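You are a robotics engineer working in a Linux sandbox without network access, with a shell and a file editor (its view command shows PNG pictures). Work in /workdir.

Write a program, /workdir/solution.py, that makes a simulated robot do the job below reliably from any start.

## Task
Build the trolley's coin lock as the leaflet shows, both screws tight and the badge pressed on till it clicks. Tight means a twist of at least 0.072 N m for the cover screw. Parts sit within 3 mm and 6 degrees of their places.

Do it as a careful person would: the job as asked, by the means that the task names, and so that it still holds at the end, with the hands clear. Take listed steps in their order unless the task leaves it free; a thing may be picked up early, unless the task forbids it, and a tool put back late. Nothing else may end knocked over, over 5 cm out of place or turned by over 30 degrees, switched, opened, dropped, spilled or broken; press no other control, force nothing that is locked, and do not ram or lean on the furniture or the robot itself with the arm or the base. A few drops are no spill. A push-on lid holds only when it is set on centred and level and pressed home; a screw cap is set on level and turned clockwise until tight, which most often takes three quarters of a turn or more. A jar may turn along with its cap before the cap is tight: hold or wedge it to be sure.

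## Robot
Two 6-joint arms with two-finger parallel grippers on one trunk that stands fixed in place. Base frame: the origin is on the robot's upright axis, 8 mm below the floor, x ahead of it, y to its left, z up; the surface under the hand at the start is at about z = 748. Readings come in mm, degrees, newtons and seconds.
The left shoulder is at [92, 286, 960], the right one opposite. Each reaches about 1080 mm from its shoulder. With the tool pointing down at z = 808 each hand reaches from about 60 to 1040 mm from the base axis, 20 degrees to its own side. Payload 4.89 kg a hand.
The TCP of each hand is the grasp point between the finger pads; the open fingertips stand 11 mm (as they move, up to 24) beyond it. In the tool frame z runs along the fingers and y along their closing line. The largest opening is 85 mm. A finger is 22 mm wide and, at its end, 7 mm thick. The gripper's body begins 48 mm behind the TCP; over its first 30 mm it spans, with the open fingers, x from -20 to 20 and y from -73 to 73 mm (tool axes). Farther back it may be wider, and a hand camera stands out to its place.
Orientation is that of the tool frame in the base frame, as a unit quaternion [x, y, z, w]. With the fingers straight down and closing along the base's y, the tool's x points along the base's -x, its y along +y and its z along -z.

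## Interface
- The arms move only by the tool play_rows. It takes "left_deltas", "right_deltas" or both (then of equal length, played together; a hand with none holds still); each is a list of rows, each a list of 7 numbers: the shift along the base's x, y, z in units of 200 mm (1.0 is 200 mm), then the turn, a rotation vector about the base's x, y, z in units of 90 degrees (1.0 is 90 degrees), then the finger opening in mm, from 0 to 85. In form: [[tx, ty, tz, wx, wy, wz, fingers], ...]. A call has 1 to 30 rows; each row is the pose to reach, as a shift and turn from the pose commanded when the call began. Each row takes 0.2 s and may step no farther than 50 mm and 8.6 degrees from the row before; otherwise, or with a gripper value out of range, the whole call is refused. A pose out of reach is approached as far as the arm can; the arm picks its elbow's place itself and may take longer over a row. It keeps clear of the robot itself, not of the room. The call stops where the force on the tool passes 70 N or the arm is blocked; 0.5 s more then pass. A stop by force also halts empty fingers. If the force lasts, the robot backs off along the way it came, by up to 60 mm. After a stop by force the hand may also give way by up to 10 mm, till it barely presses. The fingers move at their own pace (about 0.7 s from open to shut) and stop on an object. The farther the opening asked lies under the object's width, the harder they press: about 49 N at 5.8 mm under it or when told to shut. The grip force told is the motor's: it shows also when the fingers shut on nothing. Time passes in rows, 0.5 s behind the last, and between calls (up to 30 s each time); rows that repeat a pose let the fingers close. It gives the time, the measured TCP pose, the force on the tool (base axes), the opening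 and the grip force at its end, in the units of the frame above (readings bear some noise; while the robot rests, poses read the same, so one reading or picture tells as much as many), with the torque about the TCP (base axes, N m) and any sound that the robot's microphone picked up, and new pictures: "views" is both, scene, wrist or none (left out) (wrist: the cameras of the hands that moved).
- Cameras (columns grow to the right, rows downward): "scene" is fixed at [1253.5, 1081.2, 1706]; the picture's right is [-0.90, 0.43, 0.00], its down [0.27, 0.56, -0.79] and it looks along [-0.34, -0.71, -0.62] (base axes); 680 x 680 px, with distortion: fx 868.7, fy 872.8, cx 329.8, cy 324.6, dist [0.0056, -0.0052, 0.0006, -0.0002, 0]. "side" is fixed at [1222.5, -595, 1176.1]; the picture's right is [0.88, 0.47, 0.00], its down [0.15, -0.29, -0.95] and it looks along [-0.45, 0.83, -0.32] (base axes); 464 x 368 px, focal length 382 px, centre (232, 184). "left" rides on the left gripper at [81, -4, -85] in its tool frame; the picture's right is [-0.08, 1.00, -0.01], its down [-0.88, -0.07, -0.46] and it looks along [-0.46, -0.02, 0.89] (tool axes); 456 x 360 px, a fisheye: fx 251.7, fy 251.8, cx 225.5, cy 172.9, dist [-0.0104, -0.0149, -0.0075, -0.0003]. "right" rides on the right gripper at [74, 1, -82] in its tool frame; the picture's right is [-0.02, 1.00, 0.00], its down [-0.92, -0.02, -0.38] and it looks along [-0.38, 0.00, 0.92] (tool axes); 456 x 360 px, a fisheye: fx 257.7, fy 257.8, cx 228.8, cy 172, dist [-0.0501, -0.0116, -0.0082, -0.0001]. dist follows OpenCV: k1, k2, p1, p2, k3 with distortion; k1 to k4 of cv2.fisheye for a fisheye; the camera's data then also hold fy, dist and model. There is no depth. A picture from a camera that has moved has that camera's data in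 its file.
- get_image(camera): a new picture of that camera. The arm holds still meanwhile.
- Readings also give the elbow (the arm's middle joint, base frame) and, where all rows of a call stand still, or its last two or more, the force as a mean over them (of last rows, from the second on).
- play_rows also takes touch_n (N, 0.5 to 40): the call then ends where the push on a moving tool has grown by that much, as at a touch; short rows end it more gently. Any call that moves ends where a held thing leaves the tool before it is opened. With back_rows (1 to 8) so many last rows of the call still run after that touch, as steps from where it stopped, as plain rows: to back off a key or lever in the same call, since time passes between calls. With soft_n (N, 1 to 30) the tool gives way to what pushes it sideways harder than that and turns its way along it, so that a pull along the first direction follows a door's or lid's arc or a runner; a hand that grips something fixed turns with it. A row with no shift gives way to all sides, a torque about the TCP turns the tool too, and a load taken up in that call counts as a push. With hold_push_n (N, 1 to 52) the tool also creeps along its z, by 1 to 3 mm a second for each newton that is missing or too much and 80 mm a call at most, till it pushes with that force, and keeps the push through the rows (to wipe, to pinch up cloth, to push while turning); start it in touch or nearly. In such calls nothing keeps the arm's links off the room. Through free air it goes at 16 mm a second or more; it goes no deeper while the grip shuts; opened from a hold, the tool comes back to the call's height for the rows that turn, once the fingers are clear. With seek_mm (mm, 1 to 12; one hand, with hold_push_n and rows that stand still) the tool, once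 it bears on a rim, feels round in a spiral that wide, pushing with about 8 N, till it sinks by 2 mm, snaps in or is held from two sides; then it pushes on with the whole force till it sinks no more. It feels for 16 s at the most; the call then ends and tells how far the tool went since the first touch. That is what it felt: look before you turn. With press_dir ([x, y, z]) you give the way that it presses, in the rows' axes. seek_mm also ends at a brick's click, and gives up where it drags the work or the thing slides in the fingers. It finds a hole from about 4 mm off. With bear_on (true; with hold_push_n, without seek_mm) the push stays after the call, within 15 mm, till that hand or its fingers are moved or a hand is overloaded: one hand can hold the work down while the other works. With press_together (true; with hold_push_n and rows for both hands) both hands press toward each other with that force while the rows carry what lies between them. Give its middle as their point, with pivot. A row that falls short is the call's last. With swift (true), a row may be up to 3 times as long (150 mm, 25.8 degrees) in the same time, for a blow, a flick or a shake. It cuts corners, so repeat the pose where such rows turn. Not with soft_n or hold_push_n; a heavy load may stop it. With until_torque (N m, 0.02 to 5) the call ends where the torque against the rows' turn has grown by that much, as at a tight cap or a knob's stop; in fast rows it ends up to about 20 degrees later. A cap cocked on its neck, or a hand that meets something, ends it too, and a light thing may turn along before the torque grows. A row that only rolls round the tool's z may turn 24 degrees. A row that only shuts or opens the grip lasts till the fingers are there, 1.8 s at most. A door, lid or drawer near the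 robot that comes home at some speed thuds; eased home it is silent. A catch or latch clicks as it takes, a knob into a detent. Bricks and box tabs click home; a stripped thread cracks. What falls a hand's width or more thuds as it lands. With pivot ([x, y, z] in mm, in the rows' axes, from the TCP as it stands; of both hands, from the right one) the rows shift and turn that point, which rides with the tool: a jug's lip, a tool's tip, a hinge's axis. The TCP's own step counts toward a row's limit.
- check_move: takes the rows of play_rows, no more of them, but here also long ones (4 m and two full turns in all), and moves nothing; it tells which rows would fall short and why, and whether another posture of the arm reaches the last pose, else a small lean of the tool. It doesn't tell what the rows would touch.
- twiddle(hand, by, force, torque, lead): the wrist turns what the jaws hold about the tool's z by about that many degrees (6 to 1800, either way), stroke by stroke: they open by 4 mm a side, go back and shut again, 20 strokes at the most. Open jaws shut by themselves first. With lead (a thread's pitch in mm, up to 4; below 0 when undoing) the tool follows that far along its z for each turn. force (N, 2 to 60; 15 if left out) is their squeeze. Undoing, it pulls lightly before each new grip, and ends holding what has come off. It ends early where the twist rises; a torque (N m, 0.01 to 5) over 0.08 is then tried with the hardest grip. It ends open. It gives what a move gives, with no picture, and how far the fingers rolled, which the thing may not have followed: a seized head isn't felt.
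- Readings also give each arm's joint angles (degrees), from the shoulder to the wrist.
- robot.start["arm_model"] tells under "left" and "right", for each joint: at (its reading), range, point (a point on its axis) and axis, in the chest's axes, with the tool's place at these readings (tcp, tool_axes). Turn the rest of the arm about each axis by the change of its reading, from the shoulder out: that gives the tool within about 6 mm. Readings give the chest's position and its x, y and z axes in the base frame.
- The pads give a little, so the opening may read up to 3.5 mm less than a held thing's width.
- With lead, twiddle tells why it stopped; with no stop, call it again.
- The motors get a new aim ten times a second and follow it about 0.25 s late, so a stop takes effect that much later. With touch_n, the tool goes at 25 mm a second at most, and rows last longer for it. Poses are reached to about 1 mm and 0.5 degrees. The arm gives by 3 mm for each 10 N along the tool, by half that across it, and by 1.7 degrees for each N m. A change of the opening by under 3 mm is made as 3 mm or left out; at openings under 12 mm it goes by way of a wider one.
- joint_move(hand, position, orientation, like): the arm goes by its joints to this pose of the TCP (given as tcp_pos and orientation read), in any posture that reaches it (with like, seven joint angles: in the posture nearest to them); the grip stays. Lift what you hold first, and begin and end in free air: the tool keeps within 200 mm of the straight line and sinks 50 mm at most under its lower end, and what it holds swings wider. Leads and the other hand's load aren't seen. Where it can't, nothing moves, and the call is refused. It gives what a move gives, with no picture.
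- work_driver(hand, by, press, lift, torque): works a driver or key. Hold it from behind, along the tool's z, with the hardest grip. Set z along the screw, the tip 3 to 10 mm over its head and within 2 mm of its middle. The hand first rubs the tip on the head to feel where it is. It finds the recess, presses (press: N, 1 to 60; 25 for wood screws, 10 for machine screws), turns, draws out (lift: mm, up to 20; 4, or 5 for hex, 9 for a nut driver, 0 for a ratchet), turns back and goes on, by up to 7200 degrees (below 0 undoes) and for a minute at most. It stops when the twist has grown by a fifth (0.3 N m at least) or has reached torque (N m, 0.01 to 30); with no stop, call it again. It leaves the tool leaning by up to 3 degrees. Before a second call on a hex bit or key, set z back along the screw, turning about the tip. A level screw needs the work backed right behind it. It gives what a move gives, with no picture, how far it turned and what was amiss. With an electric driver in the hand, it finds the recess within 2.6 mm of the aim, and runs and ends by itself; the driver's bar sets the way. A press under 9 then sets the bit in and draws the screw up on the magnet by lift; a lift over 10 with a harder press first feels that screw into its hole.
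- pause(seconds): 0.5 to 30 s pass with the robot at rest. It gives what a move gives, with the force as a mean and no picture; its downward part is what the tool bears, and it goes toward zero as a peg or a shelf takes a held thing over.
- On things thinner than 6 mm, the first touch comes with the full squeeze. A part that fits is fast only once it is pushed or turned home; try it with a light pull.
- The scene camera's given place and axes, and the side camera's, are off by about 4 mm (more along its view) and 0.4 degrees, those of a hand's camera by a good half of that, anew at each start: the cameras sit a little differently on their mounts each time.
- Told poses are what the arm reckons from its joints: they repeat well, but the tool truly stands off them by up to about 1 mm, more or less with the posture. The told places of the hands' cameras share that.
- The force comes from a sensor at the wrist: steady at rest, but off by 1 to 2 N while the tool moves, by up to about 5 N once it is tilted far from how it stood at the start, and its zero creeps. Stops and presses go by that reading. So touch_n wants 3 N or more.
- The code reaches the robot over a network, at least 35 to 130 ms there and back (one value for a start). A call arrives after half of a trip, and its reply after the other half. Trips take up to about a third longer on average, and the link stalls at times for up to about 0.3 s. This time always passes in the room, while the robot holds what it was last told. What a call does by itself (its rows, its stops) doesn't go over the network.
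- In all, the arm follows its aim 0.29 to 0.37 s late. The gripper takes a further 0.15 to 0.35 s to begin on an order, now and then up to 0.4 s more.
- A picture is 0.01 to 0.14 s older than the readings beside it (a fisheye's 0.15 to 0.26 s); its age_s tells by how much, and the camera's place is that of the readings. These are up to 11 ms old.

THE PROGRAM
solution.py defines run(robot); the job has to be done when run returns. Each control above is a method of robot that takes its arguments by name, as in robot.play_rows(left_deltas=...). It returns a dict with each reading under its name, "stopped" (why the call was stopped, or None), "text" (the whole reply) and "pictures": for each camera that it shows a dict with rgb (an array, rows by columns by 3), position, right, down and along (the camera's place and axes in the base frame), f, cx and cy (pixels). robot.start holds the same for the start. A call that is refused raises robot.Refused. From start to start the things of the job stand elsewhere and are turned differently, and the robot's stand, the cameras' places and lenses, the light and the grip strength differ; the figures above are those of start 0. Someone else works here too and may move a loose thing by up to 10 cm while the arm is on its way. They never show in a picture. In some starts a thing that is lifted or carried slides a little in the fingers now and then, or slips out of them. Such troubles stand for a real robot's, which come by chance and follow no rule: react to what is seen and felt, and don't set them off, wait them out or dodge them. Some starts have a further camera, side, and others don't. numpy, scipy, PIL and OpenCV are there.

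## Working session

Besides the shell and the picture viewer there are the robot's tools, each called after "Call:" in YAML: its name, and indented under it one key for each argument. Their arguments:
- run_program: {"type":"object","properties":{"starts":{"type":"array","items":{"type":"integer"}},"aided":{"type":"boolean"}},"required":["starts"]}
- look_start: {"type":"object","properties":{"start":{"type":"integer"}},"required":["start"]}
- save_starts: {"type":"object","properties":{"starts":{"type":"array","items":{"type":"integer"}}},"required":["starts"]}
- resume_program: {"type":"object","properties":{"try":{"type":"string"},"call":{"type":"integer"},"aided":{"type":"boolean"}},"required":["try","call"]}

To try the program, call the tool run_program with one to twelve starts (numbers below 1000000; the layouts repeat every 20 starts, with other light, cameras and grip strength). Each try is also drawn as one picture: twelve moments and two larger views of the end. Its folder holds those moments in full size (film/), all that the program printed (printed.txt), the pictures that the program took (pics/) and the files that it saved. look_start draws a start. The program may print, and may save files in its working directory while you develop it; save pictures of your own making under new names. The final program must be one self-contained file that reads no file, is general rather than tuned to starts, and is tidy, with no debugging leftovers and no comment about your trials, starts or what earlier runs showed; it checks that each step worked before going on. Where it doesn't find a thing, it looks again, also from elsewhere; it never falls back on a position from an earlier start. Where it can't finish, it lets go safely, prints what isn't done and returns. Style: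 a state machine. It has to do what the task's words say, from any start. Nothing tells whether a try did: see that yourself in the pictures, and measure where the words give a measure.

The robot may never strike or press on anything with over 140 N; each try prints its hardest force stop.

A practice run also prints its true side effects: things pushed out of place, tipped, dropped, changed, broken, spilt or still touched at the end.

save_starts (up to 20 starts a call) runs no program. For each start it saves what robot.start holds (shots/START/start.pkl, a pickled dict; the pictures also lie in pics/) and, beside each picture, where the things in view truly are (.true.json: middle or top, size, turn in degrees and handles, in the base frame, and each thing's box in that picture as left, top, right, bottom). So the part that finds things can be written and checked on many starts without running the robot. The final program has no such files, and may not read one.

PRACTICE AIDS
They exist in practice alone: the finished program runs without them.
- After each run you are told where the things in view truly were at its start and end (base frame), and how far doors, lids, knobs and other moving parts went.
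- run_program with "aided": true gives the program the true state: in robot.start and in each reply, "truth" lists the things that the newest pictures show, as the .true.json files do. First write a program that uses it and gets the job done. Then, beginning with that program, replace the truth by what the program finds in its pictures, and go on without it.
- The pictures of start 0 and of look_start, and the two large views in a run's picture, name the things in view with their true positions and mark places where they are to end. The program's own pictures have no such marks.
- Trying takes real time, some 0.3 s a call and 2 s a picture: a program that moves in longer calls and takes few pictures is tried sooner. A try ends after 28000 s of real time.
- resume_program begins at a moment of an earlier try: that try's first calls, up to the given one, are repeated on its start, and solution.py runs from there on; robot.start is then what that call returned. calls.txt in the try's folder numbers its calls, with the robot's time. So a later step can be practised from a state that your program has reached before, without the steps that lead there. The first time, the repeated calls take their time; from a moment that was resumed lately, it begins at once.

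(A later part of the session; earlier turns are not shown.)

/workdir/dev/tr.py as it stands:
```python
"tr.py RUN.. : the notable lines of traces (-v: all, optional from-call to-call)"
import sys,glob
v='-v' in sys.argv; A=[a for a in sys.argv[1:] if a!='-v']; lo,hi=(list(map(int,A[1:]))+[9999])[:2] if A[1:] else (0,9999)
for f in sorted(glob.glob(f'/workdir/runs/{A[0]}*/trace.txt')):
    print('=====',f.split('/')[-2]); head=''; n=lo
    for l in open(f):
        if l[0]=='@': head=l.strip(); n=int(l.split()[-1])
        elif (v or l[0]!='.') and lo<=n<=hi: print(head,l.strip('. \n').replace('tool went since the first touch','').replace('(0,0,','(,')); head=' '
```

Call:
run_program:
  starts: [148,149,151,152,153,155,159,161,163,164,165,166]
  aided: true

```text
start 148: the program ran to its end; ended at 777 s after 342 calls; force stops 0; side effects: none; picture: runs/044_start148/film.png
truly, at the start (base frame, mm): coin drawer middle [824.0, 50.0, 755.0], turned 113.0 degrees; locking slide middle [853.0, 556.0, 755.0], turned 170.0 degrees; chain anchor middle [919.0, -63.0, 755.0], turned 129.0 degrees; pawl buffer middle [816.0, 422.0, 758.0], turned 85.0 degrees; pawl middle [741.0, 53.0, 753.0], turned 103.0 degrees; pawl buffer middle [805.0, 465.0, 758.0], turned 104.0 degrees; pawl middle [875.0, 116.0, 753.0], turned 73.0 degrees; guide plate middle [939.0, 16.0, 752.0], turned 83.0 degrees; lock cover middle [686.0, 370.0, 761.0], turned 105.0 degrees; cover screw middle [838.0, 334.0, 767.0], turned 104.0 degrees; cover screw middle [827.0, 378.0, 767.0], turned 104.0 degrees; coin badge middle [787.0, -36.0, 753.0], turned 28.0 degrees; electric cross screwdriver middle [643.0, 499.0, 906.0], turned 104.0 degrees; way bar (green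 end pushed in: it drives in; red: o middle [647.0, 500.0, 856.0], slid to 5.0 (shut -5.0, open 5.0); cross screwdriver middle [620.0, 581.0, 848.0], turned 104.0 degrees; electric cross screwdriver shaft middle [642.0, 499.0, 803.0], turned to 0.0 degrees (shut 0.0, open 360.0)
truly, at the end (base frame, mm): coin drawer middle [799.0, 211.0, 810.0], turned 105.0 degrees; locking slide middle [746.0, 198.0, 810.0], turned -76.0 degrees; chain anchor middle [703.0, 187.0, 810.0], turned 104.0 degrees; pawl buffer middle [740.0, 174.0, 810.0], turned 179.0 degrees; pawl middle [741.0, 210.0, 813.0], turned 105.0 degrees; guide plate middle [744.0, 197.0, 823.0], turned 104.0 degrees; lock cover middle [758.0, 200.0, 821.0], turned 104.0 degrees; cover screw middle [769.0, 224.0, 819.0], turned -8.0 degrees; cover screw middle [779.0, 185.0, 819.0], turned -2.0 degrees; coin badge middle [733.0, 194.0, 838.0], turned 104.0 degrees; electric cross screwdriver middle [643.0, 499.0, 906.0], turned 104.0 degrees; cross screwdriver middle [620.0, 581.0, 848.0], turned 104.0 degrees; way bar (green end pushed in: it drives in; red: o middle [647.0, 500.0, 856.0], slid to 5.0 (shut -5.0, open 5.0); electric cross screwdriver shaft middle [642.0, 499.0, 803.0], turned to -3968.2 degrees (shut 0.0, open 360.0); stock carton middle [643.0, -318.0, 802.0], turned 87.0 degrees; stock carton middle [401.0, 590.0, 785.0], turned 80.0 degrees
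truly, parts that move: way bar (green end pushed in: it drives in; red: o slides from -5 (shut) to 5 (open) mm: 5 at the start, 5 to 5 on the way, 5 at the end; electric cross screwdriver shaft turns from 0 (shut) to 360 (open) degrees: 0 at the start, -3968.2 to 0 on the way, -3968.2 at the end

start 149: the program ran to its end; ended at 765 s after 329 calls; force stops 0; side effects: none; picture: runs/044_start149/film.png
truly, at the start (base frame, mm): coin drawer middle [910.0, -215.0, 756.0], turned 78.0 degrees; locking slide middle [824.0, -133.0, 756.0], turned -54.0 degrees; chain anchor middle [836.0, -327.0, 756.0], turned 83.0 degrees; pawl buffer middle [891.0, 228.0, 759.0], turned 90.0 degrees; pawl middle [887.0, -278.0, 753.0], turned -62.0 degrees; pawl buffer middle [891.0, 273.0, 759.0], turned 90.0 degrees; pawl middle [705.0, -168.0, 753.0], turned 83.0 degrees; guide plate middle [975.0, 346.0, 753.0], turned 117.0 degrees; lock cover middle [744.0, 206.0, 762.0], turned 82.0 degrees; cover screw middle [892.0, 138.0, 768.0], turned 90.0 degrees; cover screw middle [892.0, 183.0, 768.0], turned 90.0 degrees; coin badge middle [793.0, -265.0, 754.0], turned -157.0 degrees; leaflet middle [539.0, 43.0, 887.0], turned 90.0 degrees; stock carton middle [560.0, -481.0, 807.0], turned 135.0 degrees; electric cross screwdriver middle [741.0, 345.0, 907.0], turned 90.0 degrees; way bar (green end pushed in: it drives in; red: o middle [746.0, 345.0, 857.0], slid to 5.0 (shut -5.0, open 5.0)
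truly, at the end (base frame, mm): coin drawer middle [826.0, 28.0, 811.0], turned 90.0 degrees; locking slide middle [771.0, 28.0, 811.0], turned -90.0 degrees; chain anchor middle [727.0, 27.0, 811.0], turned 90.0 degrees; pawl middle [768.0, 40.0, 813.0], turned 90.0 degrees; pawl middle [769.0, 15.0, 813.0], turned 90.0 degrees; guide plate middle [769.0, 27.0, 824.0], turned 90.0 degrees; lock cover middle [783.0, 28.0, 822.0], turned 90.0 degrees; cover screw middle [800.0, 48.0, 820.0], turned -40.0 degrees; cover screw middle [800.0, 8.0, 820.0], turned -14.0 degrees; coin badge middle [757.0, 28.0, 838.0], turned 91.0 degrees; stock carton middle [560.0, -481.0, 807.0], turned 135.0 degrees; electric cross screwdriver middle [738.0, 346.0, 907.0], turned 90.0 degrees; cross screwdriver middle [738.0, 430.0, 849.0], turned 90.0 degrees; stock carton middle [550.0, 525.0, 785.0], turned 62.0 degrees; way bar (green end pushed in: it drives in; red: o middle [744.0, 345.0, 857.0], slid to 5.0 (shut -5.0, open 5.0); electric cross screwdriver shaft middle [740.0, 345.0, 803.0], turned to -3906.6 degrees (shut 0.0, open 360.0)
truly, parts that move: way bar (green end pushed in: it drives in; red: o slides from -5 (shut) to 5 (open) mm: 5 at the start, 5 to 5 on the way, 5 at the end; electric cross screwdriver shaft turns from 0 (shut) to 360 (open) degrees: 0 at the start, -3906.6 to 0 on the way, -3906.6 at the end

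start 151: the program ran to its end; ended at 988 s after 415 calls; force stops 0; side effects: none; picture: runs/044_start151/film.png
truly, at the start (base frame, mm): coin drawer middle [993.0, -52.0, 755.0], turned 106.0 degrees; locking slide middle [711.0, -32.0, 755.0], turned -103.0 degrees; chain anchor middle [933.0, -127.0, 755.0], turned 145.0 degrees; pawl buffer middle [857.0, 336.0, 759.0], turned 97.0 degrees; pawl middle [816.0, -73.0, 753.0], turned 59.0 degrees; pawl buffer middle [852.0, 381.0, 759.0], turned 97.0 degrees; pawl middle [759.0, 506.0, 753.0], turned 3.0 degrees; guide plate middle [976.0, -230.0, 753.0], turned 106.0 degrees; lock cover middle [655.0, 313.0, 762.0], turned 105.0 degrees; cover screw middle [869.0, 247.0, 767.0], turned 97.0 degrees; cover screw middle [863.0, 292.0, 767.0], turned 97.0 degrees; coin badge middle [830.0, -144.0, 753.0], turned 162.0 degrees; leaflet middle [566.0, 25.0, 878.0], turned 97.0 degrees; electric cross screwdriver middle [695.0, 433.0, 907.0], turned 97.0 degrees; cross screwdriver middle [681.0, 517.0, 849.0], turned 97.0 degrees; way bar (green end pushed in: it drives in; red: o middle [699.0, 434.0, 856.0], slid to 5.0 (shut -5.0, open 5.0)
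truly, at the end (base frame, mm): coin drawer middle [817.0, 129.0, 810.0], turned 97.0 degrees; chain anchor middle [719.0, 116.0, 810.0], turned -82.0 degrees; pawl middle [759.0, 134.0, 813.0], turned 97.0 degrees; pawl middle [762.0, 109.0, 813.0], turned 97.0 degrees; guide plate middle [760.0, 122.0, 823.0], turned 97.0 degrees; lock cover middle [774.0, 124.0, 822.0], turned 97.0 degrees; cover screw middle [788.0, 146.0, 820.0], turned -24.0 degrees; cover screw middle [794.0, 106.0, 820.0], turned -21.0 degrees; coin badge middle [749.0, 121.0, 838.0], turned 97.0 degrees; electric cross screwdriver middle [697.0, 431.0, 907.0], turned 98.0 degrees; cross screwdriver middle [681.0, 517.0, 849.0], turned 97.0 degrees; way bar (green end pushed in: it drives in; red: o middle [700.0, 433.0, 856.0], slid to 5.0 (shut -5.0, open 5.0); stock carton middle [619.0, -409.0, 801.0], turned 111.0 degrees; stock carton middle [469.0, 596.0, 787.0], turned 136.0 degrees; electric cross screwdriver shaft middle [694.0, 433.0, 803.0], turned to -3898.3 degrees (shut 0.0, open 360.0)
truly, parts that move: way bar (green end pushed in: it drives in; red: o slides from -5 (shut) to 5 (open) mm: 5 at the start, 5 to 5 on the way, 5 at the end; electric cross screwdriver shaft turns from 0 (shut) to 360 (open) degrees: 0 at the start, -3898.3 to 0 on the way, -3898.3 at the end
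Trouble: what the right hand held slipped out

start 152: the program ran to its end; ended at 965 s after 421 calls; force stops 0; side effects: none; picture: runs/044_start152/film.png
truly, at the start (base frame, mm): coin drawer middle [1018.0, -88.0, 746.0], turned 94.0 degrees; locking slide middle [929.0, -153.0, 746.0], turned 124.0 degrees; chain anchor middle [794.0, 464.0, 746.0], turned -179.0 degrees; pawl buffer middle [882.0, 294.0, 749.0], turned 95.0 degrees; pawl middle [744.0, -50.0, 743.0], turned 77.0 degrees; pawl buffer middle [878.0, 339.0, 749.0], turned 95.0 degrees; pawl middle [836.0, -146.0, 743.0], turned -68.0 degrees; guide plate middle [830.0, -243.0, 743.0], turned 72.0 degrees; lock cover middle [795.0, 283.0, 752.0], turned 74.0 degrees; cover screw middle [890.0, 204.0, 758.0], turned 95.0 degrees; cover screw middle [886.0, 249.0, 758.0], turned 95.0 degrees; coin badge middle [752.0, -129.0, 744.0], turned -161.0 degrees; electric cross screwdriver middle [723.0, 398.0, 897.0], turned 95.0 degrees; way bar (green end pushed in: it drives in; red: o middle [728.0, 398.0, 847.0], slid to 5.0 (shut -5.0, open 5.0); electric cross screwdriver shaft middle [722.0, 398.0, 793.0], turned to 0.0 degrees (shut 0.0, open 360.0); leaflet middle [574.0, -68.0, 881.0], turned 100.0 degrees
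truly, at the end (base frame, mm): coin drawer middle [833.0, 89.0, 801.0], turned 95.0 degrees; locking slide middle [778.0, 84.0, 801.0], turned 95.0 degrees; chain anchor middle [734.0, 80.0, 801.0], turned 95.0 degrees; pawl buffer middle [764.0, 104.0, 801.0], turned 170.0 degrees; pawl middle [774.0, 96.0, 803.0], turned 95.0 degrees; guide plate middle [775.0, 84.0, 814.0], turned 95.0 degrees; lock cover middle [790.0, 85.0, 812.0], turned 95.0 degrees; cover screw middle [808.0, 66.0, 810.0], turned -23.0 degrees; coin badge middle [764.0, 82.0, 828.0], turned 96.0 degrees; electric cross screwdriver middle [719.0, 397.0, 897.0], turned 95.0 degrees; cross screwdriver middle [713.0, 482.0, 839.0], turned 95.0 degrees; stock carton middle [575.0, -467.0, 791.0], turned 93.0 degrees; way bar (green end pushed in: it drives in; red: o middle [725.0, 398.0, 847.0], slid to 5.0 (shut -5.0, open 5.0); stock carton middle [507.0, 567.0, 777.0], turned 132.0 degrees; electric cross screwdriver shaft middle [722.0, 398.0, 793.0], turned to -3809.4 degrees (shut 0.0, open 360.0)
truly, parts that move: way bar (green end pushed in: it drives in; red: o slides from -5 (shut) to 5 (open) mm: 5 at the start, 5 to 5 on the way, 5 at the end; electric cross screwdriver shaft turns from 0 (shut) to 360 (open) degrees: 0 at the start, -3809.4 to 0 on the way, -3809.4 at the end

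start 153: the program ran to its end; ended at 781 s after 338 calls; force stops 0; side effects: none; picture: runs/044_start153/film.png
truly, at the start (base frame, mm): coin drawer middle [809.0, -209.0, 746.0], turned 71.0 degrees; locking slide middle [718.0, -168.0, 746.0], turned 64.0 degrees; chain anchor middle [912.0, -216.0, 746.0], turned 66.0 degrees; pawl buffer middle [894.0, 210.0, 750.0], turned 88.0 degrees; pawl middle [850.0, -112.0, 744.0], turned 105.0 degrees; pawl buffer middle [895.0, 255.0, 750.0], turned 88.0 degrees; pawl middle [796.0, -349.0, 744.0], turned 72.0 degrees; guide plate middle [725.0, -346.0, 744.0], turned 88.0 degrees; lock cover middle [774.0, 183.0, 753.0], turned 65.0 degrees; cover screw middle [891.0, 120.0, 759.0], turned 88.0 degrees; cover screw middle [893.0, 165.0, 759.0], turned 88.0 degrees; coin badge middle [983.0, 237.0, 744.0], turned 142.0 degrees; electric cross screwdriver middle [748.0, 332.0, 898.0], turned 88.0 degrees; way bar (green end pushed in: it drives in; red: o middle [753.0, 332.0, 847.0], slid to 5.0 (shut -5.0, open 5.0); cross screwdriver middle [748.0, 417.0, 840.0], turned 88.0 degrees; electric cross screwdriver shaft middle [748.0, 332.0, 794.0], turned to 0.0 degrees (shut 0.0, open 360.0)
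truly, at the end (base frame, mm): coin drawer middle [822.0, 12.0, 801.0], turned 88.0 degrees; locking slide middle [767.0, 14.0, 801.0], turned -92.0 degrees; chain anchor middle [722.0, 15.0, 801.0], turned 88.0 degrees; pawl buffer middle [754.0, -7.0, 802.0], turned 163.0 degrees; pawl middle [764.0, 1.0, 804.0], turned 89.0 degrees; pawl buffer middle [755.0, 35.0, 802.0], turned 163.0 degrees; pawl middle [765.0, 27.0, 804.0], turned 88.0 degrees; guide plate middle [764.0, 14.0, 814.0], turned 89.0 degrees; lock cover middle [779.0, 13.0, 813.0], turned 88.0 degrees; cover screw middle [796.0, 33.0, 811.0], turned -13.0 degrees; cover screw middle [795.0, -7.0, 811.0], turned -21.0 degrees; coin badge middle [753.0, 14.0, 829.0], turned 88.0 degrees; stock carton middle [522.0, -450.0, 794.0], turned 125.0 degrees; electric cross screwdriver middle [749.0, 332.0, 898.0], turned 88.0 degrees; stock carton middle [547.0, 493.0, 782.0], turned 53.0 degrees; cross screwdriver middle [748.0, 417.0, 840.0], turned 88.0 degrees
truly, parts that move: way bar (green end pushed in: it drives in; red: o slides from -5 (shut) to 5 (open) mm: 5 at the start, 5 to 5 on the way, 5 at the end; electric cross screwdriver shaft turns from 0 (shut) to 360 (open) degrees: 0 at the start, -3897.3 to 0 on the way, -3897.3 at the end

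start 155: the program ran to its end; ended at 813 s after 343 calls; force stops 0; side effects: none; picture: runs/044_start155/film.png
truly, at the start (base frame, mm): coin drawer middle [872.0, -172.0, 754.0], turned 66.0 degrees; locking slide middle [846.0, -369.0, 754.0], turned 68.0 degrees; chain anchor middle [807.0, 119.0, 754.0], turned 180.0 degrees; pawl buffer middle [903.0, 109.0, 758.0], turned 82.0 degrees; pawl middle [935.0, -288.0, 752.0], turned 39.0 degrees; pawl buffer middle [909.0, 154.0, 758.0], turned 82.0 degrees; pawl middle [782.0, -262.0, 752.0], turned 84.0 degrees; guide plate middle [700.0, -359.0, 752.0], turned 80.0 degrees; lock cover middle [684.0, 135.0, 761.0], turned 68.0 degrees; cover screw middle [891.0, 20.0, 766.0], turned 82.0 degrees; cover screw middle [897.0, 64.0, 766.0], turned 82.0 degrees; coin badge middle [718.0, -255.0, 752.0], turned -43.0 degrees; leaflet middle [550.0, -166.0, 890.0], turned 80.0 degrees; electric cross screwdriver middle [771.0, 245.0, 906.0], turned 82.0 degrees; way bar (green end pushed in: it drives in; red: o middle [776.0, 245.0, 855.0], slid to 5.0 (shut -5.0, open 5.0); stock carton middle [421.0, -520.0, 799.0], turned 82.0 degrees
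truly, at the end (base frame, mm): coin drawer middle [811.0, -80.0, 809.0], turned 82.0 degrees; locking slide middle [755.0, -73.0, 809.0], turned -98.0 degrees; chain anchor middle [712.0, -67.0, 809.0], turned 83.0 degrees; pawl buffer middle [741.0, -92.0, 810.0], turned 22.0 degrees; pawl middle [752.0, -85.0, 812.0], turned 82.0 degrees; pawl buffer middle [747.0, -51.0, 810.0], turned 157.0 degrees; pawl middle [755.0, -60.0, 812.0], turned 83.0 degrees; guide plate middle [754.0, -73.0, 822.0], turned 82.0 degrees; lock cover middle [767.0, -74.0, 821.0], turned 82.0 degrees; cover screw middle [782.0, -97.0, 819.0], turned -161.0 degrees; cover screw middle [787.0, -57.0, 819.0], turned -128.0 degrees; coin badge middle [741.0, -71.0, 837.0], turned 82.0 degrees; stock carton middle [421.0, -520.0, 799.0], turned 82.0 degrees; stock carton middle [602.0, 458.0, 786.0], turned 86.0 degrees; leaflet middle [550.0, -166.0, 890.0], turned 80.0 degrees; electric cross screwdriver middle [773.0, 246.0, 906.0], turned 82.0 degrees
truly, parts that move: way bar (green end pushed in: it drives in; red: o slides from -5 (shut) to 5 (open) mm: 5 at the start, 5 to 5 on the way, 5 at the end; electric cross screwdriver shaft turns from 0 (shut) to 360 (open) degrees: 0 at the start, -3857.8 to 0 on the way, -3857.8 at the end

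start 159: the program ran to its end; ended at 1014 s after 428 calls; force stops 0; side effects: none; picture: runs/044_start159/film.png
truly, at the start (base frame, mm): coin drawer middle [812.0, -239.0, 744.0], turned 114.0 degrees; locking slide middle [939.0, -146.0, 744.0], turned -69.0 degrees; chain anchor middle [778.0, -391.0, 744.0], turned 109.0 degrees; pawl buffer middle [923.0, 159.0, 747.0], turned 90.0 degrees; pawl middle [989.0, 155.0, 741.0], turned -37.0 degrees; pawl buffer middle [923.0, 204.0, 747.0], turned 90.0 degrees; pawl middle [712.0, -188.0, 741.0], turned 113.0 degrees; guide plate middle [944.0, -295.0, 741.0], turned 82.0 degrees; lock cover middle [684.0, 164.0, 750.0], turned 98.0 degrees; cover screw middle [922.0, 69.0, 756.0], turned 90.0 degrees; cover screw middle [923.0, 114.0, 756.0], turned 90.0 degrees; coin badge middle [1009.0, -273.0, 742.0], turned -14.0 degrees; electric cross screwdriver middle [775.0, 278.0, 895.0], turned 90.0 degrees; way bar (green end pushed in: it drives in; red: o middle [780.0, 278.0, 845.0], slid to 5.0 (shut -5.0, open 5.0); cross screwdriver middle [774.0, 363.0, 837.0], turned 90.0 degrees; electric cross screwdriver shaft middle [774.0, 278.0, 791.0], turned to 0.0 degrees (shut 0.0, open 360.0)
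truly, at the end (base frame, mm): coin drawer middle [855.0, -40.0, 799.0], turned 88.0 degrees; locking slide middle [799.0, -39.0, 799.0], turned -90.0 degrees; chain anchor middle [755.0, -39.0, 799.0], turned 90.0 degrees; pawl buffer middle [787.0, -61.0, 799.0], turned 29.0 degrees; pawl middle [797.0, -52.0, 801.0], turned 89.0 degrees; pawl buffer middle [788.0, -19.0, 799.0], turned 151.0 degrees; guide plate middle [797.0, -39.0, 812.0], turned 90.0 degrees; lock cover middle [811.0, -40.0, 810.0], turned 89.0 degrees; cover screw middle [828.0, -60.0, 808.0], turned 1.0 degrees; cover screw middle [829.0, -20.0, 808.0], turned -127.0 degrees; coin badge middle [785.0, -40.0, 826.0], turned 90.0 degrees; stock carton middle [529.0, -536.0, 791.0], turned 93.0 degrees; stock carton middle [557.0, 436.0, 774.0], turned 70.0 degrees; electric cross screwdriver middle [777.0, 278.0, 895.0], turned 90.0 degrees; cross screwdriver middle [774.0, 363.0, 837.0], turned 90.0 degrees; leaflet middle [557.0, -170.0, 876.0], turned 87.0 degrees
truly, parts that move: way bar (green end pushed in: it drives in; red: o slides from -5 (shut) to 5 (open) mm: 5 at the start, 5 to 5 on the way, 5 at the end; electric cross screwdriver shaft turns from 0 (shut) to 360 (open) degrees: 0 at the start, -3875.3 to 0 on the way, -3875.3 at the end
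Trouble: the pawl wasn't gripped

start 161: the program ran to its end; ended at 928 s after 398 calls; force stops 0; side effects: none; picture: runs/044_start161/film.png
truly, at the start (base frame, mm): coin drawer middle [894.0, 43.0, 742.0], turned 69.0 degrees; locking slide middle [816.0, 45.0, 742.0], turned -47.0 degrees; chain anchor middle [1014.0, -37.0, 742.0], turned 74.0 degrees; pawl buffer middle [840.0, 408.0, 746.0], turned 102.0 degrees; pawl middle [937.0, -61.0, 740.0], turned -80.0 degrees; pawl buffer middle [830.0, 452.0, 746.0], turned 102.0 degrees; pawl middle [824.0, -67.0, 740.0], turned 94.0 degrees; guide plate middle [780.0, -149.0, 740.0], turned 124.0 degrees; lock cover middle [618.0, 386.0, 749.0], turned 104.0 degrees; cover screw middle [858.0, 320.0, 755.0], turned 102.0 degrees; cover screw middle [849.0, 364.0, 755.0], turned 102.0 degrees; coin badge middle [941.0, 494.0, 740.0], turned 131.0 degrees; electric cross screwdriver middle [670.0, 492.0, 894.0], turned 102.0 degrees; way bar (green end pushed in: it drives in; red: o middle [674.0, 493.0, 843.0], slid to 5.0 (shut -5.0, open 5.0); leaflet middle [604.0, 83.0, 874.0], turned 100.0 degrees; cross screwdriver middle [650.0, 575.0, 836.0], turned 102.0 degrees
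truly, at the end (base frame, mm): coin drawer middle [816.0, 199.0, 797.0], turned 102.0 degrees; locking slide middle [762.0, 187.0, 797.0], turned -78.0 degrees; chain anchor middle [719.0, 178.0, 797.0], turned 102.0 degrees; pawl buffer middle [745.0, 205.0, 798.0], turned 177.0 degrees; pawl middle [762.0, 174.0, 800.0], turned 102.0 degrees; pawl buffer middle [754.0, 164.0, 798.0], turned 177.0 degrees; pawl middle [757.0, 198.0, 800.0], turned 102.0 degrees; guide plate middle [760.0, 186.0, 810.0], turned 102.0 degrees; lock cover middle [773.0, 190.0, 809.0], turned 102.0 degrees; cover screw middle [786.0, 213.0, 807.0], turned -23.0 degrees; cover screw middle [794.0, 173.0, 807.0], turned -20.0 degrees; coin badge middle [747.0, 184.0, 825.0], turned 102.0 degrees; electric cross screwdriver middle [666.0, 491.0, 894.0], turned 102.0 degrees; cross screwdriver middle [650.0, 575.0, 836.0], turned 102.0 degrees; way bar (green end pushed in: it drives in; red: o middle [672.0, 492.0, 844.0], slid to 5.0 (shut -5.0, open 5.0); electric cross screwdriver shaft middle [668.0, 491.0, 790.0], turned to -3896.6 degrees (shut 0.0, open 360.0)
truly, parts that move: way bar (green end pushed in: it drives in; red: o slides from -5 (shut) to 5 (open) mm: 5 at the start, 5 to 5 on the way, 5 at the end; electric cross screwdriver shaft turns from 0 (shut) to 360 (open) degrees: 0 at the start, -3896.6 to 0 on the way, -3896.6 at the end

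start 163: the program ran to its end; ended at 841 s after 365 calls; force stops 0; side effects: none; picture: runs/044_start163/film.png
truly, at the start (base frame, mm): coin drawer middle [1004.0, -12.0, 755.0], turned 117.0 degrees; locking slide middle [895.0, -157.0, 755.0], turned 60.0 degrees; chain anchor middle [988.0, -202.0, 755.0], turned 72.0 degrees; pawl buffer middle [892.0, 238.0, 758.0], turned 91.0 degrees; pawl middle [790.0, -108.0, 752.0], turned 105.0 degrees; pawl buffer middle [891.0, 283.0, 758.0], turned 91.0 degrees; pawl middle [861.0, -215.0, 752.0], turned 72.0 degrees; guide plate middle [799.0, -317.0, 752.0], turned 74.0 degrees; lock cover middle [649.0, 248.0, 761.0], turned 96.0 degrees; cover screw middle [894.0, 148.0, 767.0], turned 91.0 degrees; cover screw middle [893.0, 193.0, 767.0], turned 91.0 degrees; coin badge middle [976.0, 346.0, 753.0], turned 70.0 degrees; electric cross screwdriver middle [741.0, 352.0, 906.0], turned 91.0 degrees; way bar (green end pushed in: it drives in; red: o middle [746.0, 353.0, 856.0], slid to 5.0 (shut -5.0, open 5.0); leaflet middle [594.0, -50.0, 884.0], turned 100.0 degrees; cross screwdriver middle [737.0, 437.0, 848.0], turned 91.0 degrees
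truly, at the end (base frame, mm): coin drawer middle [829.0, 36.0, 810.0], turned 91.0 degrees; locking slide middle [774.0, 35.0, 810.0], turned -89.0 degrees; chain anchor middle [729.0, 34.0, 810.0], turned 92.0 degrees; pawl buffer middle [762.0, 14.0, 810.0], turned 166.0 degrees; pawl buffer middle [761.0, 56.0, 810.0], turned 166.0 degrees; pawl middle [772.0, 48.0, 812.0], turned 91.0 degrees; guide plate middle [772.0, 35.0, 823.0], turned 91.0 degrees; lock cover middle [785.0, 36.0, 821.0], turned 91.0 degrees; cover screw middle [802.0, 56.0, 819.0], turned -11.0 degrees; cover screw middle [803.0, 16.0, 819.0], turned -11.0 degrees; coin badge middle [759.0, 36.0, 837.0], turned 91.0 degrees; stock carton middle [556.0, -428.0, 801.0], turned 37.0 degrees; electric cross screwdriver middle [743.0, 351.0, 906.0], turned 91.0 degrees; stock carton middle [550.0, 486.0, 786.0], turned 116.0 degrees; cross screwdriver middle [737.0, 437.0, 848.0], turned 91.0 degrees; way bar (green end pushed in: it drives in; red: o middle [747.0, 352.0, 856.0], slid to 5.0 (shut -5.0, open 5.0)
truly, parts that move: way bar (green end pushed in: it drives in; red: o slides from -5 (shut) to 5 (open) mm: 5 at the start, 5 to 5 on the way, 5 at the end; electric cross screwdriver shaft turns from 0 (shut) to 360 (open) degrees: 0 at the start, -3888.5 to 0 on the way, -3888.5 at the end

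start 164: the program ran to its end; ended at 962 s after 392 calls; force stops 0; side effects: none; picture: runs/044_start164/film.png
truly, at the start (base frame, mm): coin drawer middle [767.0, -278.0, 743.0], turned 69.0 degrees; locking slide middle [824.0, -218.0, 743.0], turned 88.0 degrees; chain anchor middle [866.0, -396.0, 743.0], turned 113.0 degrees; pawl buffer middle [922.0, 145.0, 747.0], turned 84.0 degrees; pawl middle [770.0, -235.0, 741.0], turned 71.0 degrees; pawl buffer middle [927.0, 189.0, 747.0], turned 84.0 degrees; pawl middle [889.0, -172.0, 741.0], turned 114.0 degrees; guide plate middle [862.0, -300.0, 741.0], turned 130.0 degrees; lock cover middle [747.0, 190.0, 749.0], turned 51.0 degrees; cover screw middle [912.0, 55.0, 755.0], turned 84.0 degrees; cover screw middle [917.0, 100.0, 755.0], turned 84.0 degrees; coin badge middle [1022.0, 232.0, 741.0], turned 85.0 degrees; leaflet middle [584.0, -163.0, 862.0], turned 85.0 degrees; electric cross screwdriver middle [787.0, 278.0, 895.0], turned 84.0 degrees; stock carton middle [500.0, -533.0, 791.0], turned 82.0 degrees; way bar (green end pushed in: it drives in; red: o middle [792.0, 277.0, 844.0], slid to 5.0 (shut -5.0, open 5.0)
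truly, at the end (base frame, mm): coin drawer middle [834.0, -47.0, 798.0], turned 84.0 degrees; locking slide middle [779.0, -41.0, 798.0], turned -96.0 degrees; chain anchor middle [735.0, -36.0, 798.0], turned 84.0 degrees; pawl middle [776.0, -53.0, 801.0], turned 84.0 degrees; pawl middle [779.0, -28.0, 801.0], turned 83.0 degrees; guide plate middle [777.0, -41.0, 811.0], turned 84.0 degrees; lock cover middle [791.0, -42.0, 809.0], turned 84.0 degrees; cover screw middle [810.0, -24.0, 808.0], turned -28.0 degrees; cover screw middle [805.0, -64.0, 808.0], turned -100.0 degrees; coin badge middle [765.0, -39.0, 826.0], turned 84.0 degrees; stock carton middle [500.0, -533.0, 791.0], turned 82.0 degrees; stock carton middle [582.0, 483.0, 779.0], turned 99.0 degrees; electric cross screwdriver middle [784.0, 279.0, 895.0], turned 84.0 degrees; cross screwdriver middle [795.0, 363.0, 837.0], turned 84.0 degrees; leaflet middle [584.0, -163.0, 862.0], turned 85.0 degrees
truly, parts that move: way bar (green end pushed in: it drives in; red: o slides from -5 (shut) to 5 (open) mm: 5 at the start, 5 to 5 on the way, 5 at the end; electric cross screwdriver shaft turns from 0 (shut) to 360 (open) degrees: 0 at the start, -3886.7 to 0 on the way, -3886.7 at the end

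start 165: the program ran to its end; ended at 825 s after 364 calls; force stops 0; side effects: none; picture: runs/044_start165/film.png
truly, at the start (base frame, mm): coin drawer middle [871.0, -27.0, 752.0], turned 51.0 degrees; locking slide middle [662.0, -147.0, 752.0], turned -112.0 degrees; chain anchor middle [827.0, 471.0, 752.0], turned -156.0 degrees; pawl buffer middle [834.0, 369.0, 756.0], turned 99.0 degrees; pawl middle [796.0, -17.0, 750.0], turned 56.0 degrees; pawl buffer middle [827.0, 414.0, 756.0], turned 99.0 degrees; pawl middle [850.0, 59.0, 750.0], turned -71.0 degrees; guide plate middle [912.0, -224.0, 750.0], turned 79.0 degrees; lock cover middle [718.0, 354.0, 759.0], turned 102.0 degrees; cover screw middle [848.0, 281.0, 765.0], turned 99.0 degrees; cover screw middle [841.0, 325.0, 765.0], turned 99.0 degrees; coin badge middle [771.0, -88.0, 750.0], turned -174.0 degrees; electric cross screwdriver middle [668.0, 461.0, 904.0], turned 99.0 degrees; way bar (green end pushed in: it drives in; red: o middle [672.0, 462.0, 853.0], slid to 5.0 (shut -5.0, open 5.0); leaflet middle [535.0, 112.0, 881.0], turned 105.0 degrees; stock carton middle [623.0, -366.0, 802.0], turned 146.0 degrees
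truly, at the end (base frame, mm): coin drawer middle [800.0, 161.0, 807.0], turned 100.0 degrees; locking slide middle [746.0, 152.0, 807.0], turned 99.0 degrees; chain anchor middle [702.0, 145.0, 807.0], turned 99.0 degrees; pawl middle [742.0, 164.0, 810.0], turned 99.0 degrees; pawl middle [746.0, 140.0, 810.0], turned 99.0 degrees; guide plate middle [744.0, 152.0, 820.0], turned 99.0 degrees; lock cover middle [758.0, 155.0, 819.0], turned 99.0 degrees; cover screw middle [771.0, 177.0, 817.0], turned -6.0 degrees; cover screw middle [778.0, 137.0, 817.0], turned -15.0 degrees; coin badge middle [732.0, 150.0, 835.0], turned 99.0 degrees; electric cross screwdriver middle [669.0, 460.0, 904.0], turned 116.0 degrees; cross screwdriver middle [652.0, 545.0, 846.0], turned 99.0 degrees; way bar (green end pushed in: it drives in; red: o middle [673.0, 463.0, 853.0], slid to 5.0 (shut -5.0, open 5.0); stock carton middle [623.0, -366.0, 802.0], turned 146.0 degrees; electric cross screwdriver shaft middle [667.0, 461.0, 800.0], turned to -3916.0 degrees (shut 0.0, open 360.0); stock carton middle [442.0, 604.0, 783.0], turned 76.0 degrees
truly, parts that move: way bar (green end pushed in: it drives in; red: o slides from -5 (shut) to 5 (open) mm: 5 at the start, 5 to 5 on the way, 5 at the end; electric cross screwdriver shaft turns from 0 (shut) to 360 (open) degrees: 0 at the start, -3916 to 0 on the way, -3916 at the end
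Trouble: what the right hand held slipped out

start 166: the program ran to its end; ended at 855 s after 363 calls; force stops 0; side effects: none; picture: runs/044_start166/film.png
truly, at the start (base frame, mm): coin drawer middle [976.0, -20.0, 752.0], turned 100.0 degrees; locking slide middle [988.0, -81.0, 752.0], turned 95.0 degrees; chain anchor middle [889.0, -151.0, 752.0], turned 101.0 degrees; pawl buffer middle [883.0, 292.0, 755.0], turned 93.0 degrees; pawl middle [792.0, -95.0, 749.0], turned 114.0 degrees; pawl buffer middle [881.0, 337.0, 755.0], turned 93.0 degrees; pawl middle [886.0, -192.0, 749.0], turned 89.0 degrees; guide plate middle [818.0, -187.0, 749.0], turned 115.0 degrees; lock cover middle [642.0, 224.0, 758.0], turned 114.0 degrees; cover screw middle [889.0, 202.0, 764.0], turned 93.0 degrees; cover screw middle [886.0, 247.0, 764.0], turned 93.0 degrees; coin badge middle [870.0, 390.0, 750.0], turned 74.0 degrees; electric cross screwdriver middle [728.0, 401.0, 903.0], turned 93.0 degrees; way bar (green end pushed in: it drives in; red: o middle [733.0, 401.0, 853.0], slid to 5.0 (shut -5.0, open 5.0); cross screwdriver middle [721.0, 486.0, 845.0], turned 93.0 degrees; leaflet middle [598.0, -66.0, 873.0], turned 106.0 degrees
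truly, at the end (base frame, mm): coin drawer middle [828.0, 89.0, 807.0], turned 93.0 degrees; locking slide middle [773.0, 85.0, 807.0], turned 93.0 degrees; chain anchor middle [729.0, 83.0, 807.0], turned 94.0 degrees; pawl middle [770.0, 98.0, 809.0], turned 94.0 degrees; pawl buffer middle [760.0, 106.0, 807.0], turned 169.0 degrees; pawl middle [772.0, 73.0, 809.0], turned 93.0 degrees; guide plate middle [771.0, 86.0, 820.0], turned 93.0 degrees; lock cover middle [785.0, 86.0, 818.0], turned 93.0 degrees; cover screw middle [801.0, 107.0, 816.0], turned -15.0 degrees; cover screw middle [803.0, 67.0, 816.0], turned -16.0 degrees; coin badge middle [759.0, 85.0, 834.0], turned 93.0 degrees; electric cross screwdriver middle [730.0, 403.0, 903.0], turned 93.0 degrees; stock carton middle [567.0, -445.0, 798.0], turned 84.0 degrees; cross screwdriver middle [721.0, 486.0, 845.0], turned 93.0 degrees; stock carton middle [490.0, 555.0, 786.0], turned 98.0 degrees; way bar (green end pushed in: it drives in; red: o middle [734.0, 403.0, 853.0], slid to 5.0 (shut -5.0, open 5.0)
truly, parts that move: way bar (green end pushed in: it drives in; red: o slides from -5 (shut) to 5 (open) mm: 5 at the start, 5 to 5 on the way, 5 at the end; electric cross screwdriver shaft turns from 0 (shut) to 360 (open) degrees: 0 at the start, -3892.2 to 0 on the way, -3892.2 at the end
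```

```bash
cd /workdir && python dev/chk.py 044 && python dev/tr.py 044 | grep -v rummage | cut -c1-150
```

```text
044_start148 | coin badge 2.5 y-0 t0
044_start149 | ok
044_start151 | chain anchor 1.5 y-179 t180
044_start152 | ok
044_start153 | ok
044_start155 | ok
044_start159 | ok
044_start161 | ok
044_start163 | ok
044_start164 | ok
044_start165 | pawl buffer 2.4 y0 t0
044_start166 | ok
===== 044_start148
@seat slide 69 #24 housing 0.75 (1.4,0.5,1.0)
@seat screw 247 lower (0.6,-0.3,24.9) F (0.3,0,2.1)
@seat screw 269 #73 load 0.43 CH (0.1,0,0)(3.2,-2.7,-0.1) true(0.9,-0.7,-1.9)y1t1
  lower (-0.2,-0.3,24.9) F (,0.9)
  lower (-0.1,-0.4,24.8) F (0.5,0.6,1.1)
@finish  340 END calls 342 pics 87 t 777 real 955
===== 044_start149
@seat plate 174 #49 housing 0.74 (0.5,1.8,0)
@seat cover 218 #59 housing 0.76 (-0.3,1.7,0.1)
@fetch_driver badge 266 take left cost 1 [742 345 938   0   0   0] (0, 0, 185) w 46.4/45 F 69.1 closer 0
@drive badge 277 SLID 282 (0.2,0.1,4.0) tilt 0 1
@finish  326 END calls 329 pics 83 t 765 real 961
===== 044_start151
@seat anchor 49 > stopped in row 7 (right hand): the held thing left the tool
  TROUBLE what the right hand held slipped out
@seat anchor 100 #41 load 0.63 CH (0.1,0,2.0)(0,2.1,0.4) true(0.8,0.1,-1.3)y1t180
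@finish  412 END calls 415 pics 113 t 988 real 1139
===== 044_start152
@approach pawl 160 #47 confirm pawl 0.02 GONE (0.8,-0.3,0)(,2.8)
@seat pawl 188 lower (-0.4,-0.2,8.4) F (-0.1,0,0.5)
  lower (-0.6,-0.8,12.9) F (0.5,-0.1,2.0)
  lower (-0.8,-0.3,11.7) F (-0.4,-0.3,0.5)
@approach drawer 227 take right cost 200 [993 -95 765  46  34 -33] (-8, 0, 10) w 28.4/28 F 45.4 closer 0
@set_down drawer 238 #66 load 0.27  (,1.3)(0,2.1,-1.8) true(18.5,-5.0,1.0)y-9t1
@look_again drawer 244 #67 confirm coin drawer 0.35 GONE (3.0,0,0)(,-8.9)
@inspect screw 335 #92 sits True 0.54 0.61 (,0) true(-0.1,0.3,-0.8)y1t0
@stow_driver badge 382 lower (-0.9,-0.5,56.0) F (-1.1,0,-3.7)
@finish  418 END calls 421 pics 109 t 965 real 1168
===== 044_start153
@seat screw 249 lower (0.6,0.1,24.7) F (-0.2,-0.3,-0.5)
@inspect screw 258 #71 sits True 0.46 0.60 (,0) true(0.3,0.8,-1.1)y1t0
@finish  335 END calls 338 pics 87 t 781 real 978
===== 044_start155
@set_down anchor 49 #19 load 0.71 CH (0.3,0,2.3)(0,0.4,0.6) true(-0.4,-0.1,-1.9)y1t0
@seat anchor 68 #23 load 0.36  (0.1,-0.1,-0.4)(-0.1,-1.0,-1.0) true(-1.8,-0.5,0)y0t0
@seat drawer 210 SLID 211 (0.9,0,4.4) tilt 0 4
  #58 load 0.71 CH (0,-0.3,-3.9)(0,3.7,-0.1) true(-0.6,0.6,-0.2)y0t4
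@seat badge 323 #84 housing 0.69 (1.9,-0.2,0.1)
@finish  340 END calls 343 pics 87 t 812 real 1003
===== 044_start159
@seat anchor 49 #19 housing 0.78 (0.3,-1.6,0.1)
@seat slide 68 #24 load 0.73 CH (,0)(0.2,-0.2,3.3) true(0,0.4,0.9)y-3t0
@seat buffer 92 #29 housing 0.82 (-0.6,2.6,0.1)
@seat pawl 133 #39 housing 0.80 (0.6,-1.9,0.2)
@approach pawl 142 take left cost 194 [992 173 761  95 -54  -5] (-18, 0, 6.5) w 6.5/7 F 38.8 closer 0
@set_down pawl 154 #44 load 0.19  (,0.9)(0,0.4,-3.9) true(-8.4,0.4,0.7)y-0t0
@look_again pawl 160 #45 confirm pawl 0.45 GONE (4.4,0.4,0)(,2.9)
@approach pawl 174 take left cost 55 [975 215 764 -85 -18  -2] (-18, 0, 6.5) w 10.4/7 F 0.1 closer 0
  TROUBLE the pawl wasn't gripped
@recheck pawl 198 #61 housing 0.72 (-1.2,2.4,-0.2)
@seat plate 233 #69 housing 0.73 (0.1,-1.7,-0.3)
@seat cover 278 lower (0.2,0.4,9.1) F (0.1,0.7,1.0)
  lower (0.8,0,10.8) F (-0.1,0.5,1.5)
  lower (1.2,-0.4,8.9) F (0.1,0.3,1.2)
@inspect cover 299 #81 housing 0.78 (-0.3,2.1,0.5)
@seat screw 337 lower (0.7,-0.2,24.8) F (0.5,0.4,1.6)
@approach badge 379 take right cost 54 [1006 -274  765   -8   -3  -24] (0, 0, 7) w 25.9/24 F 38.4 closer 0
@set_down badge 390 #102 load 0.82 CH (0.1,0.1,0.4)(0,1.0,-6.0) true(-0.4,1.2,1.0)y-0t0
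@seat badge 409 #106 housing 0.76 (1.3,-1.2,0)
@finish  425 END calls 428 pics 109 t 1014 real 1148
===== 044_start161
@approach anchor 38 take right cost 92 [1018  -39  762  177   -2  -42] (0, 0, 9) w 18.1/16 F 31.6 closer 0
@set_down anchor 50 #19 load 0.81 CH (0.5,0.2,0.7)(-0.1,-0.1,-12.4) true(1.3,-0.1,1.0)y0t0
@set_down pawl 189 #52 load 0.75 CH (0.1,-0.1,0.7)(0.1,0.6,2.0) true(-0.3,-1.0,0.6)y-0t0
@finish  394 END calls 398 pics 99 t 928 real 1046
===== 044_start163
@approach drawer 200 take right cost 138 [ 998  -20  773 -123   45  -29] (10, 0, 10) w 29.6/28 F 54.4 closer 0
@set_down drawer 211 #58 load 0.81 CH (0.4,-0.1,1.1)(0.1,-0.2,-5.3) true(-0.7,-0.1,0)y0t1
@finish  363 END calls 365 pics 91 t 841 real 1009
===== 044_start164
@seat buffer 96 #29 housing 0.80 (-0.8,-1.3,-0.5)
@approach pawl 126 #38 confirm pawl 0.01 GONE (-2.2,0,0)
@approach cover 224 miss 236 (0.8,3.1,3.0)(-0.5,0.3,-1.0) (-6.7,-7.3,-3.6)
  miss 237 (0.6,3.3,0.7) (-9.9,-15.7,-5.1)
@set_down cover 237 miss 238 (-0.6,-3.9,-2.4)(0.6,-0.4,1.2) (0.4,0.4,1.0)
  #67 load 0.75 CH (0.2,-0.4,-1.0)(1.4,6.7,0.7) true(-0.3,0.5,-0.3)y1t8
@seat screw 278 lower (-0.1,-0.3,25.6) F (0.1,0,2.5)
@seat screw 300 #81 load 0.55 CH (0.2,0,0.1)(-2.2,-1.0,0) true(0.6,0.7,0.2)y60t1
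@stow_driver badge 332 lower (-0.9,-0.1,38.8) F (-2.0,0.1,-0.7)
@approach badge 342 take left cost 146 [1020  243  763  103  -53  -12] (0, 0, 8.5) w 25.4/24 F 35.6 closer 0
@set_down badge 353 #92 load 0.89 CH (0.2,0,-0.7)(0,0.7,-8.2) true(0.8,0,0.8)y-1t1
@finish  390 END calls 392 pics 99 t 962 real 1144
===== 044_start165
@seat anchor 48 #19 load 0.60 CH (0.1,-0.1,-1.9)(0,-0.9,0.4) true(-0.1,-0.2,-0.4)y0t1
@seat plate 170 > stopped in row 5 (right hand): the held thing left the tool
  TROUBLE what the right hand held slipped out
@seat cover 255 #73 load 0.71 CH (,-4.2)(0,-0.5,0) true(0,0.4,0.7)y-1t1
@seat screw 293 #83 load 0.68 CH (0.2,-0.1,0.1)(3.3,-0.8,0) true(0.5,-0.7,-0.3)y-1t2
@finish  361 END calls 364 pics 97 t 825 real 1030
===== 044_start166
@approach slide 58 take right cost 86 [ 987  -86  772 -103   35   -8] (0, 0, 9) w 37.1/36 F 92.1 closer 0
@set_down slide 68 #24 load 0.89 CH (0.1,-0.5,-0.8)(-0.1,-4.1,18.5) true(0.1,-0.3,0.4)y0t0
@approach drawer 200 take left cost 67 [ 952  -24  772 -170    6  -35] (-8, 0, 10) w 28.0/28 F 74.9 closer 0
@seat cover 255 SLID 256 (0,-0.1,5.7) tilt 0 1
  #67 load 0.70 CH (-0.2,0.2,-5.4)(0.1,-0.6,0) true(0.3,0,-0.2)y-0t1
@finish  360 END calls 363 pics 91 t 855 real 1035
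```

```bash
cd /workdir; python dev/tr.py 044_start165 -v 305 364 | cut -c1-200; python dev/tr.py 044_start164 -v 222 262 | cut -c1-200; python dev/tr.py 044_start159 -v 255 305 | cut -c1-200;  python dev/tr.py 044_start151 -v 36 112 | cut -c1-200
```

```text
===== 044_start165
@drive badge 313 #89 load 0.73  (-0.4,-0.3,0.8)(,0) true(-0.1,0.5,0.7)y90tNone
  #89 housing 0.78 (-0.8,-0.6,-0.1)
  > heard: click
  > turned: 0.0
  > stopped: the twist has grown
@drive badge 319 miss 320 (1.7,-0.1,-1.1) (-0.2,0.6,-3.9)
  #90 load 0.69  (-0.4,-0.2,0)(0.2,0,0) true(-0.7,0,0.7)y90tNone
  #90 housing 0.74 (-0.1,0.7,0)
  miss 323 (-1.6,0.4,0.2) (0,0.2,-3.5)
  > heard: click
  > turned: 0.0
  > stopped: the twist has grown
  SLID 326 (-0.4,0.4,2.7) tilt 0 0
@stow_driver badge 327 miss 328 (0.5,1.4,-0.6) (0,0.1,-4.0)
  miss 329 (-0.6,-1.6,-0.1) (-0.2,1.1,-4.0)
  #91 load 0.70  (-0.3,-0.2,-0.6)(0,-0.2,0) true(-1.1,-0.5,0.6)y80tNone
  lower (0.4,-1.7,-0.4) F (-0.4,0.8,0.4)
  miss 334 (-0.2,-1.9,-0.1) (0,0.8,0.4)
  miss 335 (-0.2,-1.6,-0.5) (-0.4,0.7,-0.5)
@approach badge 336 take left cost 0 [771 -87 773  97   0   0] (0, 0, 8.5) w 34.0/34 F 37.5 closer 0
@seat badge 346 #94 load 0.87  (,0.2)(0.1,0.2,0.4) true(-0.6,0,0.6)y-0t0
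  #94 housing 0.68 (1.0,-0.3,-0.2)
  lower (0.4,0.1,1.6) F (0,0.9,0.9)
@inspect badge 352 #96 housing 0.66 (-0.1,-0.1,0.1)
  #96 sits True 0.88 (,0) true(-0.1,-0.4,2.0)y-0t0
@press_badge  355 > heard: snap
@finish  361 miss 363 (1.1,0.2,1.4) (-0.2,0.5,-0.6)
  END calls 364 pics 97 t 825 real 1030
===== 044_start164
@approach cover 224 miss 236 (0.8,3.1,3.0)(-0.5,0.3,-1.0) (-6.7,-7.3,-3.6)
  miss 237 (0.6,3.3,0.7) (-9.9,-15.7,-5.1)
  take left cost 48 [780 163 761 135   0   0] (42, 0, 17) w 58.9/58 F 32.1 closer 0
@set_down cover 237 miss 238 (-0.6,-3.9,-2.4)(0.6,-0.4,1.2) (0.4,0.4,1.0)
  #67 load 0.75 CH (0.2,-0.4,-1.0)(1.4,6.7,0.7) true(-0.3,0.5,-0.3)y1t8
  SLID 242 (-0.2,-0.8,-3.0) tilt 7 1
  lower (-0.3,-0.8,2.2) F (0.2,0.7,0.5)
@approach cover 246 take left cost 0 [699 153 761 136   0   0] (0, 0, 17) w 58.1/58 F 36.4 closer 0
@seat cover 256 #71 load 0.67  (0.4,0.1,-0.2)(0.2,0.2,-0.3) true(1.3,-0.2,0.7)y-1t0
  #71 housing 0.72 (0.2,-0.6,-0.1)
  lower (0,-0.2,2.2) F (-1.4,0.4,1.4)
===== 044_start159
@inspect drawer 262 #76 housing 0.71 (-0.1,-0.2,0)
  #76 sits True 0.82 (,0) true(-0.8,-0.5,1.1)y-1t0
@approach cover 265 take left cost 0 [ 683  166  761 -172    0    0] (0, 0, 17) w 58.0/58 F 35.0 closer 0
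@seat cover 278 #79 load 0.60  (0,-0.6,0.3)(-0.1,0.1,0.2) true(-0.8,0.4,0.3)y0t0
  #79 housing 0.52 (-0.8,-0.4,0)
  lower (0.9,0.3,3.4) F (-0.2,0.5,0.9)
  lower (0.6,-0.1,4.4) F (-0.9,0.7,1.3)
  lower (0.2,0.4,9.1) F (0.1,0.7,1.0)
  lower (0.8,0,10.8) F (-0.1,0.5,1.5)
  lower (1.2,-0.4,8.9) F (0.1,0.3,1.2)
  lower (0.9,-0.6,3.8) F (-1.0,0.4,1.1)
@inspect cover 299 #81 housing 0.56 (0.1,0.2,0)
  #81 sits True 0.78 (,0) true(-0.3,0.4,0.9)y-1t0
  #81 housing 0.78 (-0.3,2.1,0.5)
===== 044_start151
@approach anchor 38 take right cost 9 [ 939 -120  780   55    7   -5] (0, 0, 11.5) w 16.0/16 F 32.3 closer 0
@seat anchor 49 > stopped in row 7 (right hand): the held thing left the tool
  SLID 50 (-5.5,-58.7,71.8) tilt 0 180
  TROUBLE what the right hand held slipped out
@seek_part anchor 50 rummage [19, 20, 21] 0.54@[868 -48 754]/1 0.34@[867 -48 755]/92 0.16@[889 -60 755]/89 true(-0.2,0.5,0.6)y0t180
  rummage [22, 23, 24] 0.50@[868 -47 755]/0 0.22@[868 -47 755]/89 0.11@[889 -60 755]/90 true(0.1,0.5,0.3)y0t180
  rummage [25, 26, 27] 0.56@[868 -47 754]/1 0.35@[869 -47 755]/91 0.15@[890 -59 755]/89 true(-0.5,0.2,0.5)y-0t180
  rummage [28, 29, 30] 0.54@[868 -48 755]/1 0.23@[869 -47 755]/90 0.11@[890 -60 755]/89 true(-0.1,0.7,0)y1t180
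  rummage [31, 32, 33] 0.58@[868 -47 756]/1 0.38@[868 -48 756]/91 0.14@[890 -59 755]/90 true(-0.5,0.3,-0.5)y-0t180
  rummage [34, 35, 36] 0.51@[868 -47 755]/1 0.32@[868 -47 755]/89 0.14@[890 -59 755]/91 true(-0.4,0.4,-0.3)y0t180
@recheck anchor 86 #38 housing 0.70 (-0.1,-0.6,0.2)
@approach anchor 90 take right cost 0 [879 -54 778 150   0   0] (0, 0, 11.5) w 16.0/16 F 30.5 closer 0
@seat anchor 100 #41 load 0.63 CH (0.1,0,2.0)(0,2.1,0.4) true(0.8,0.1,-1.3)y1t180
  #41 housing 0.71 (0.5,0.1,0.4)
  lower (0.4,0.1,1.4) F (0.5,0.5,2.0)
@inspect anchor 106 #43 housing 0.70 (-0.3,-0.1,-0.4)
  #43 sits True 0.64 (,0) true(0,-0.4,-0.1)y1t180
@approach slide 109 take left cost 0 [ 718  -33  779 -193    0    0] (-7, 0, 11.5) w 9.9/10 F 26.5 closer 0
```

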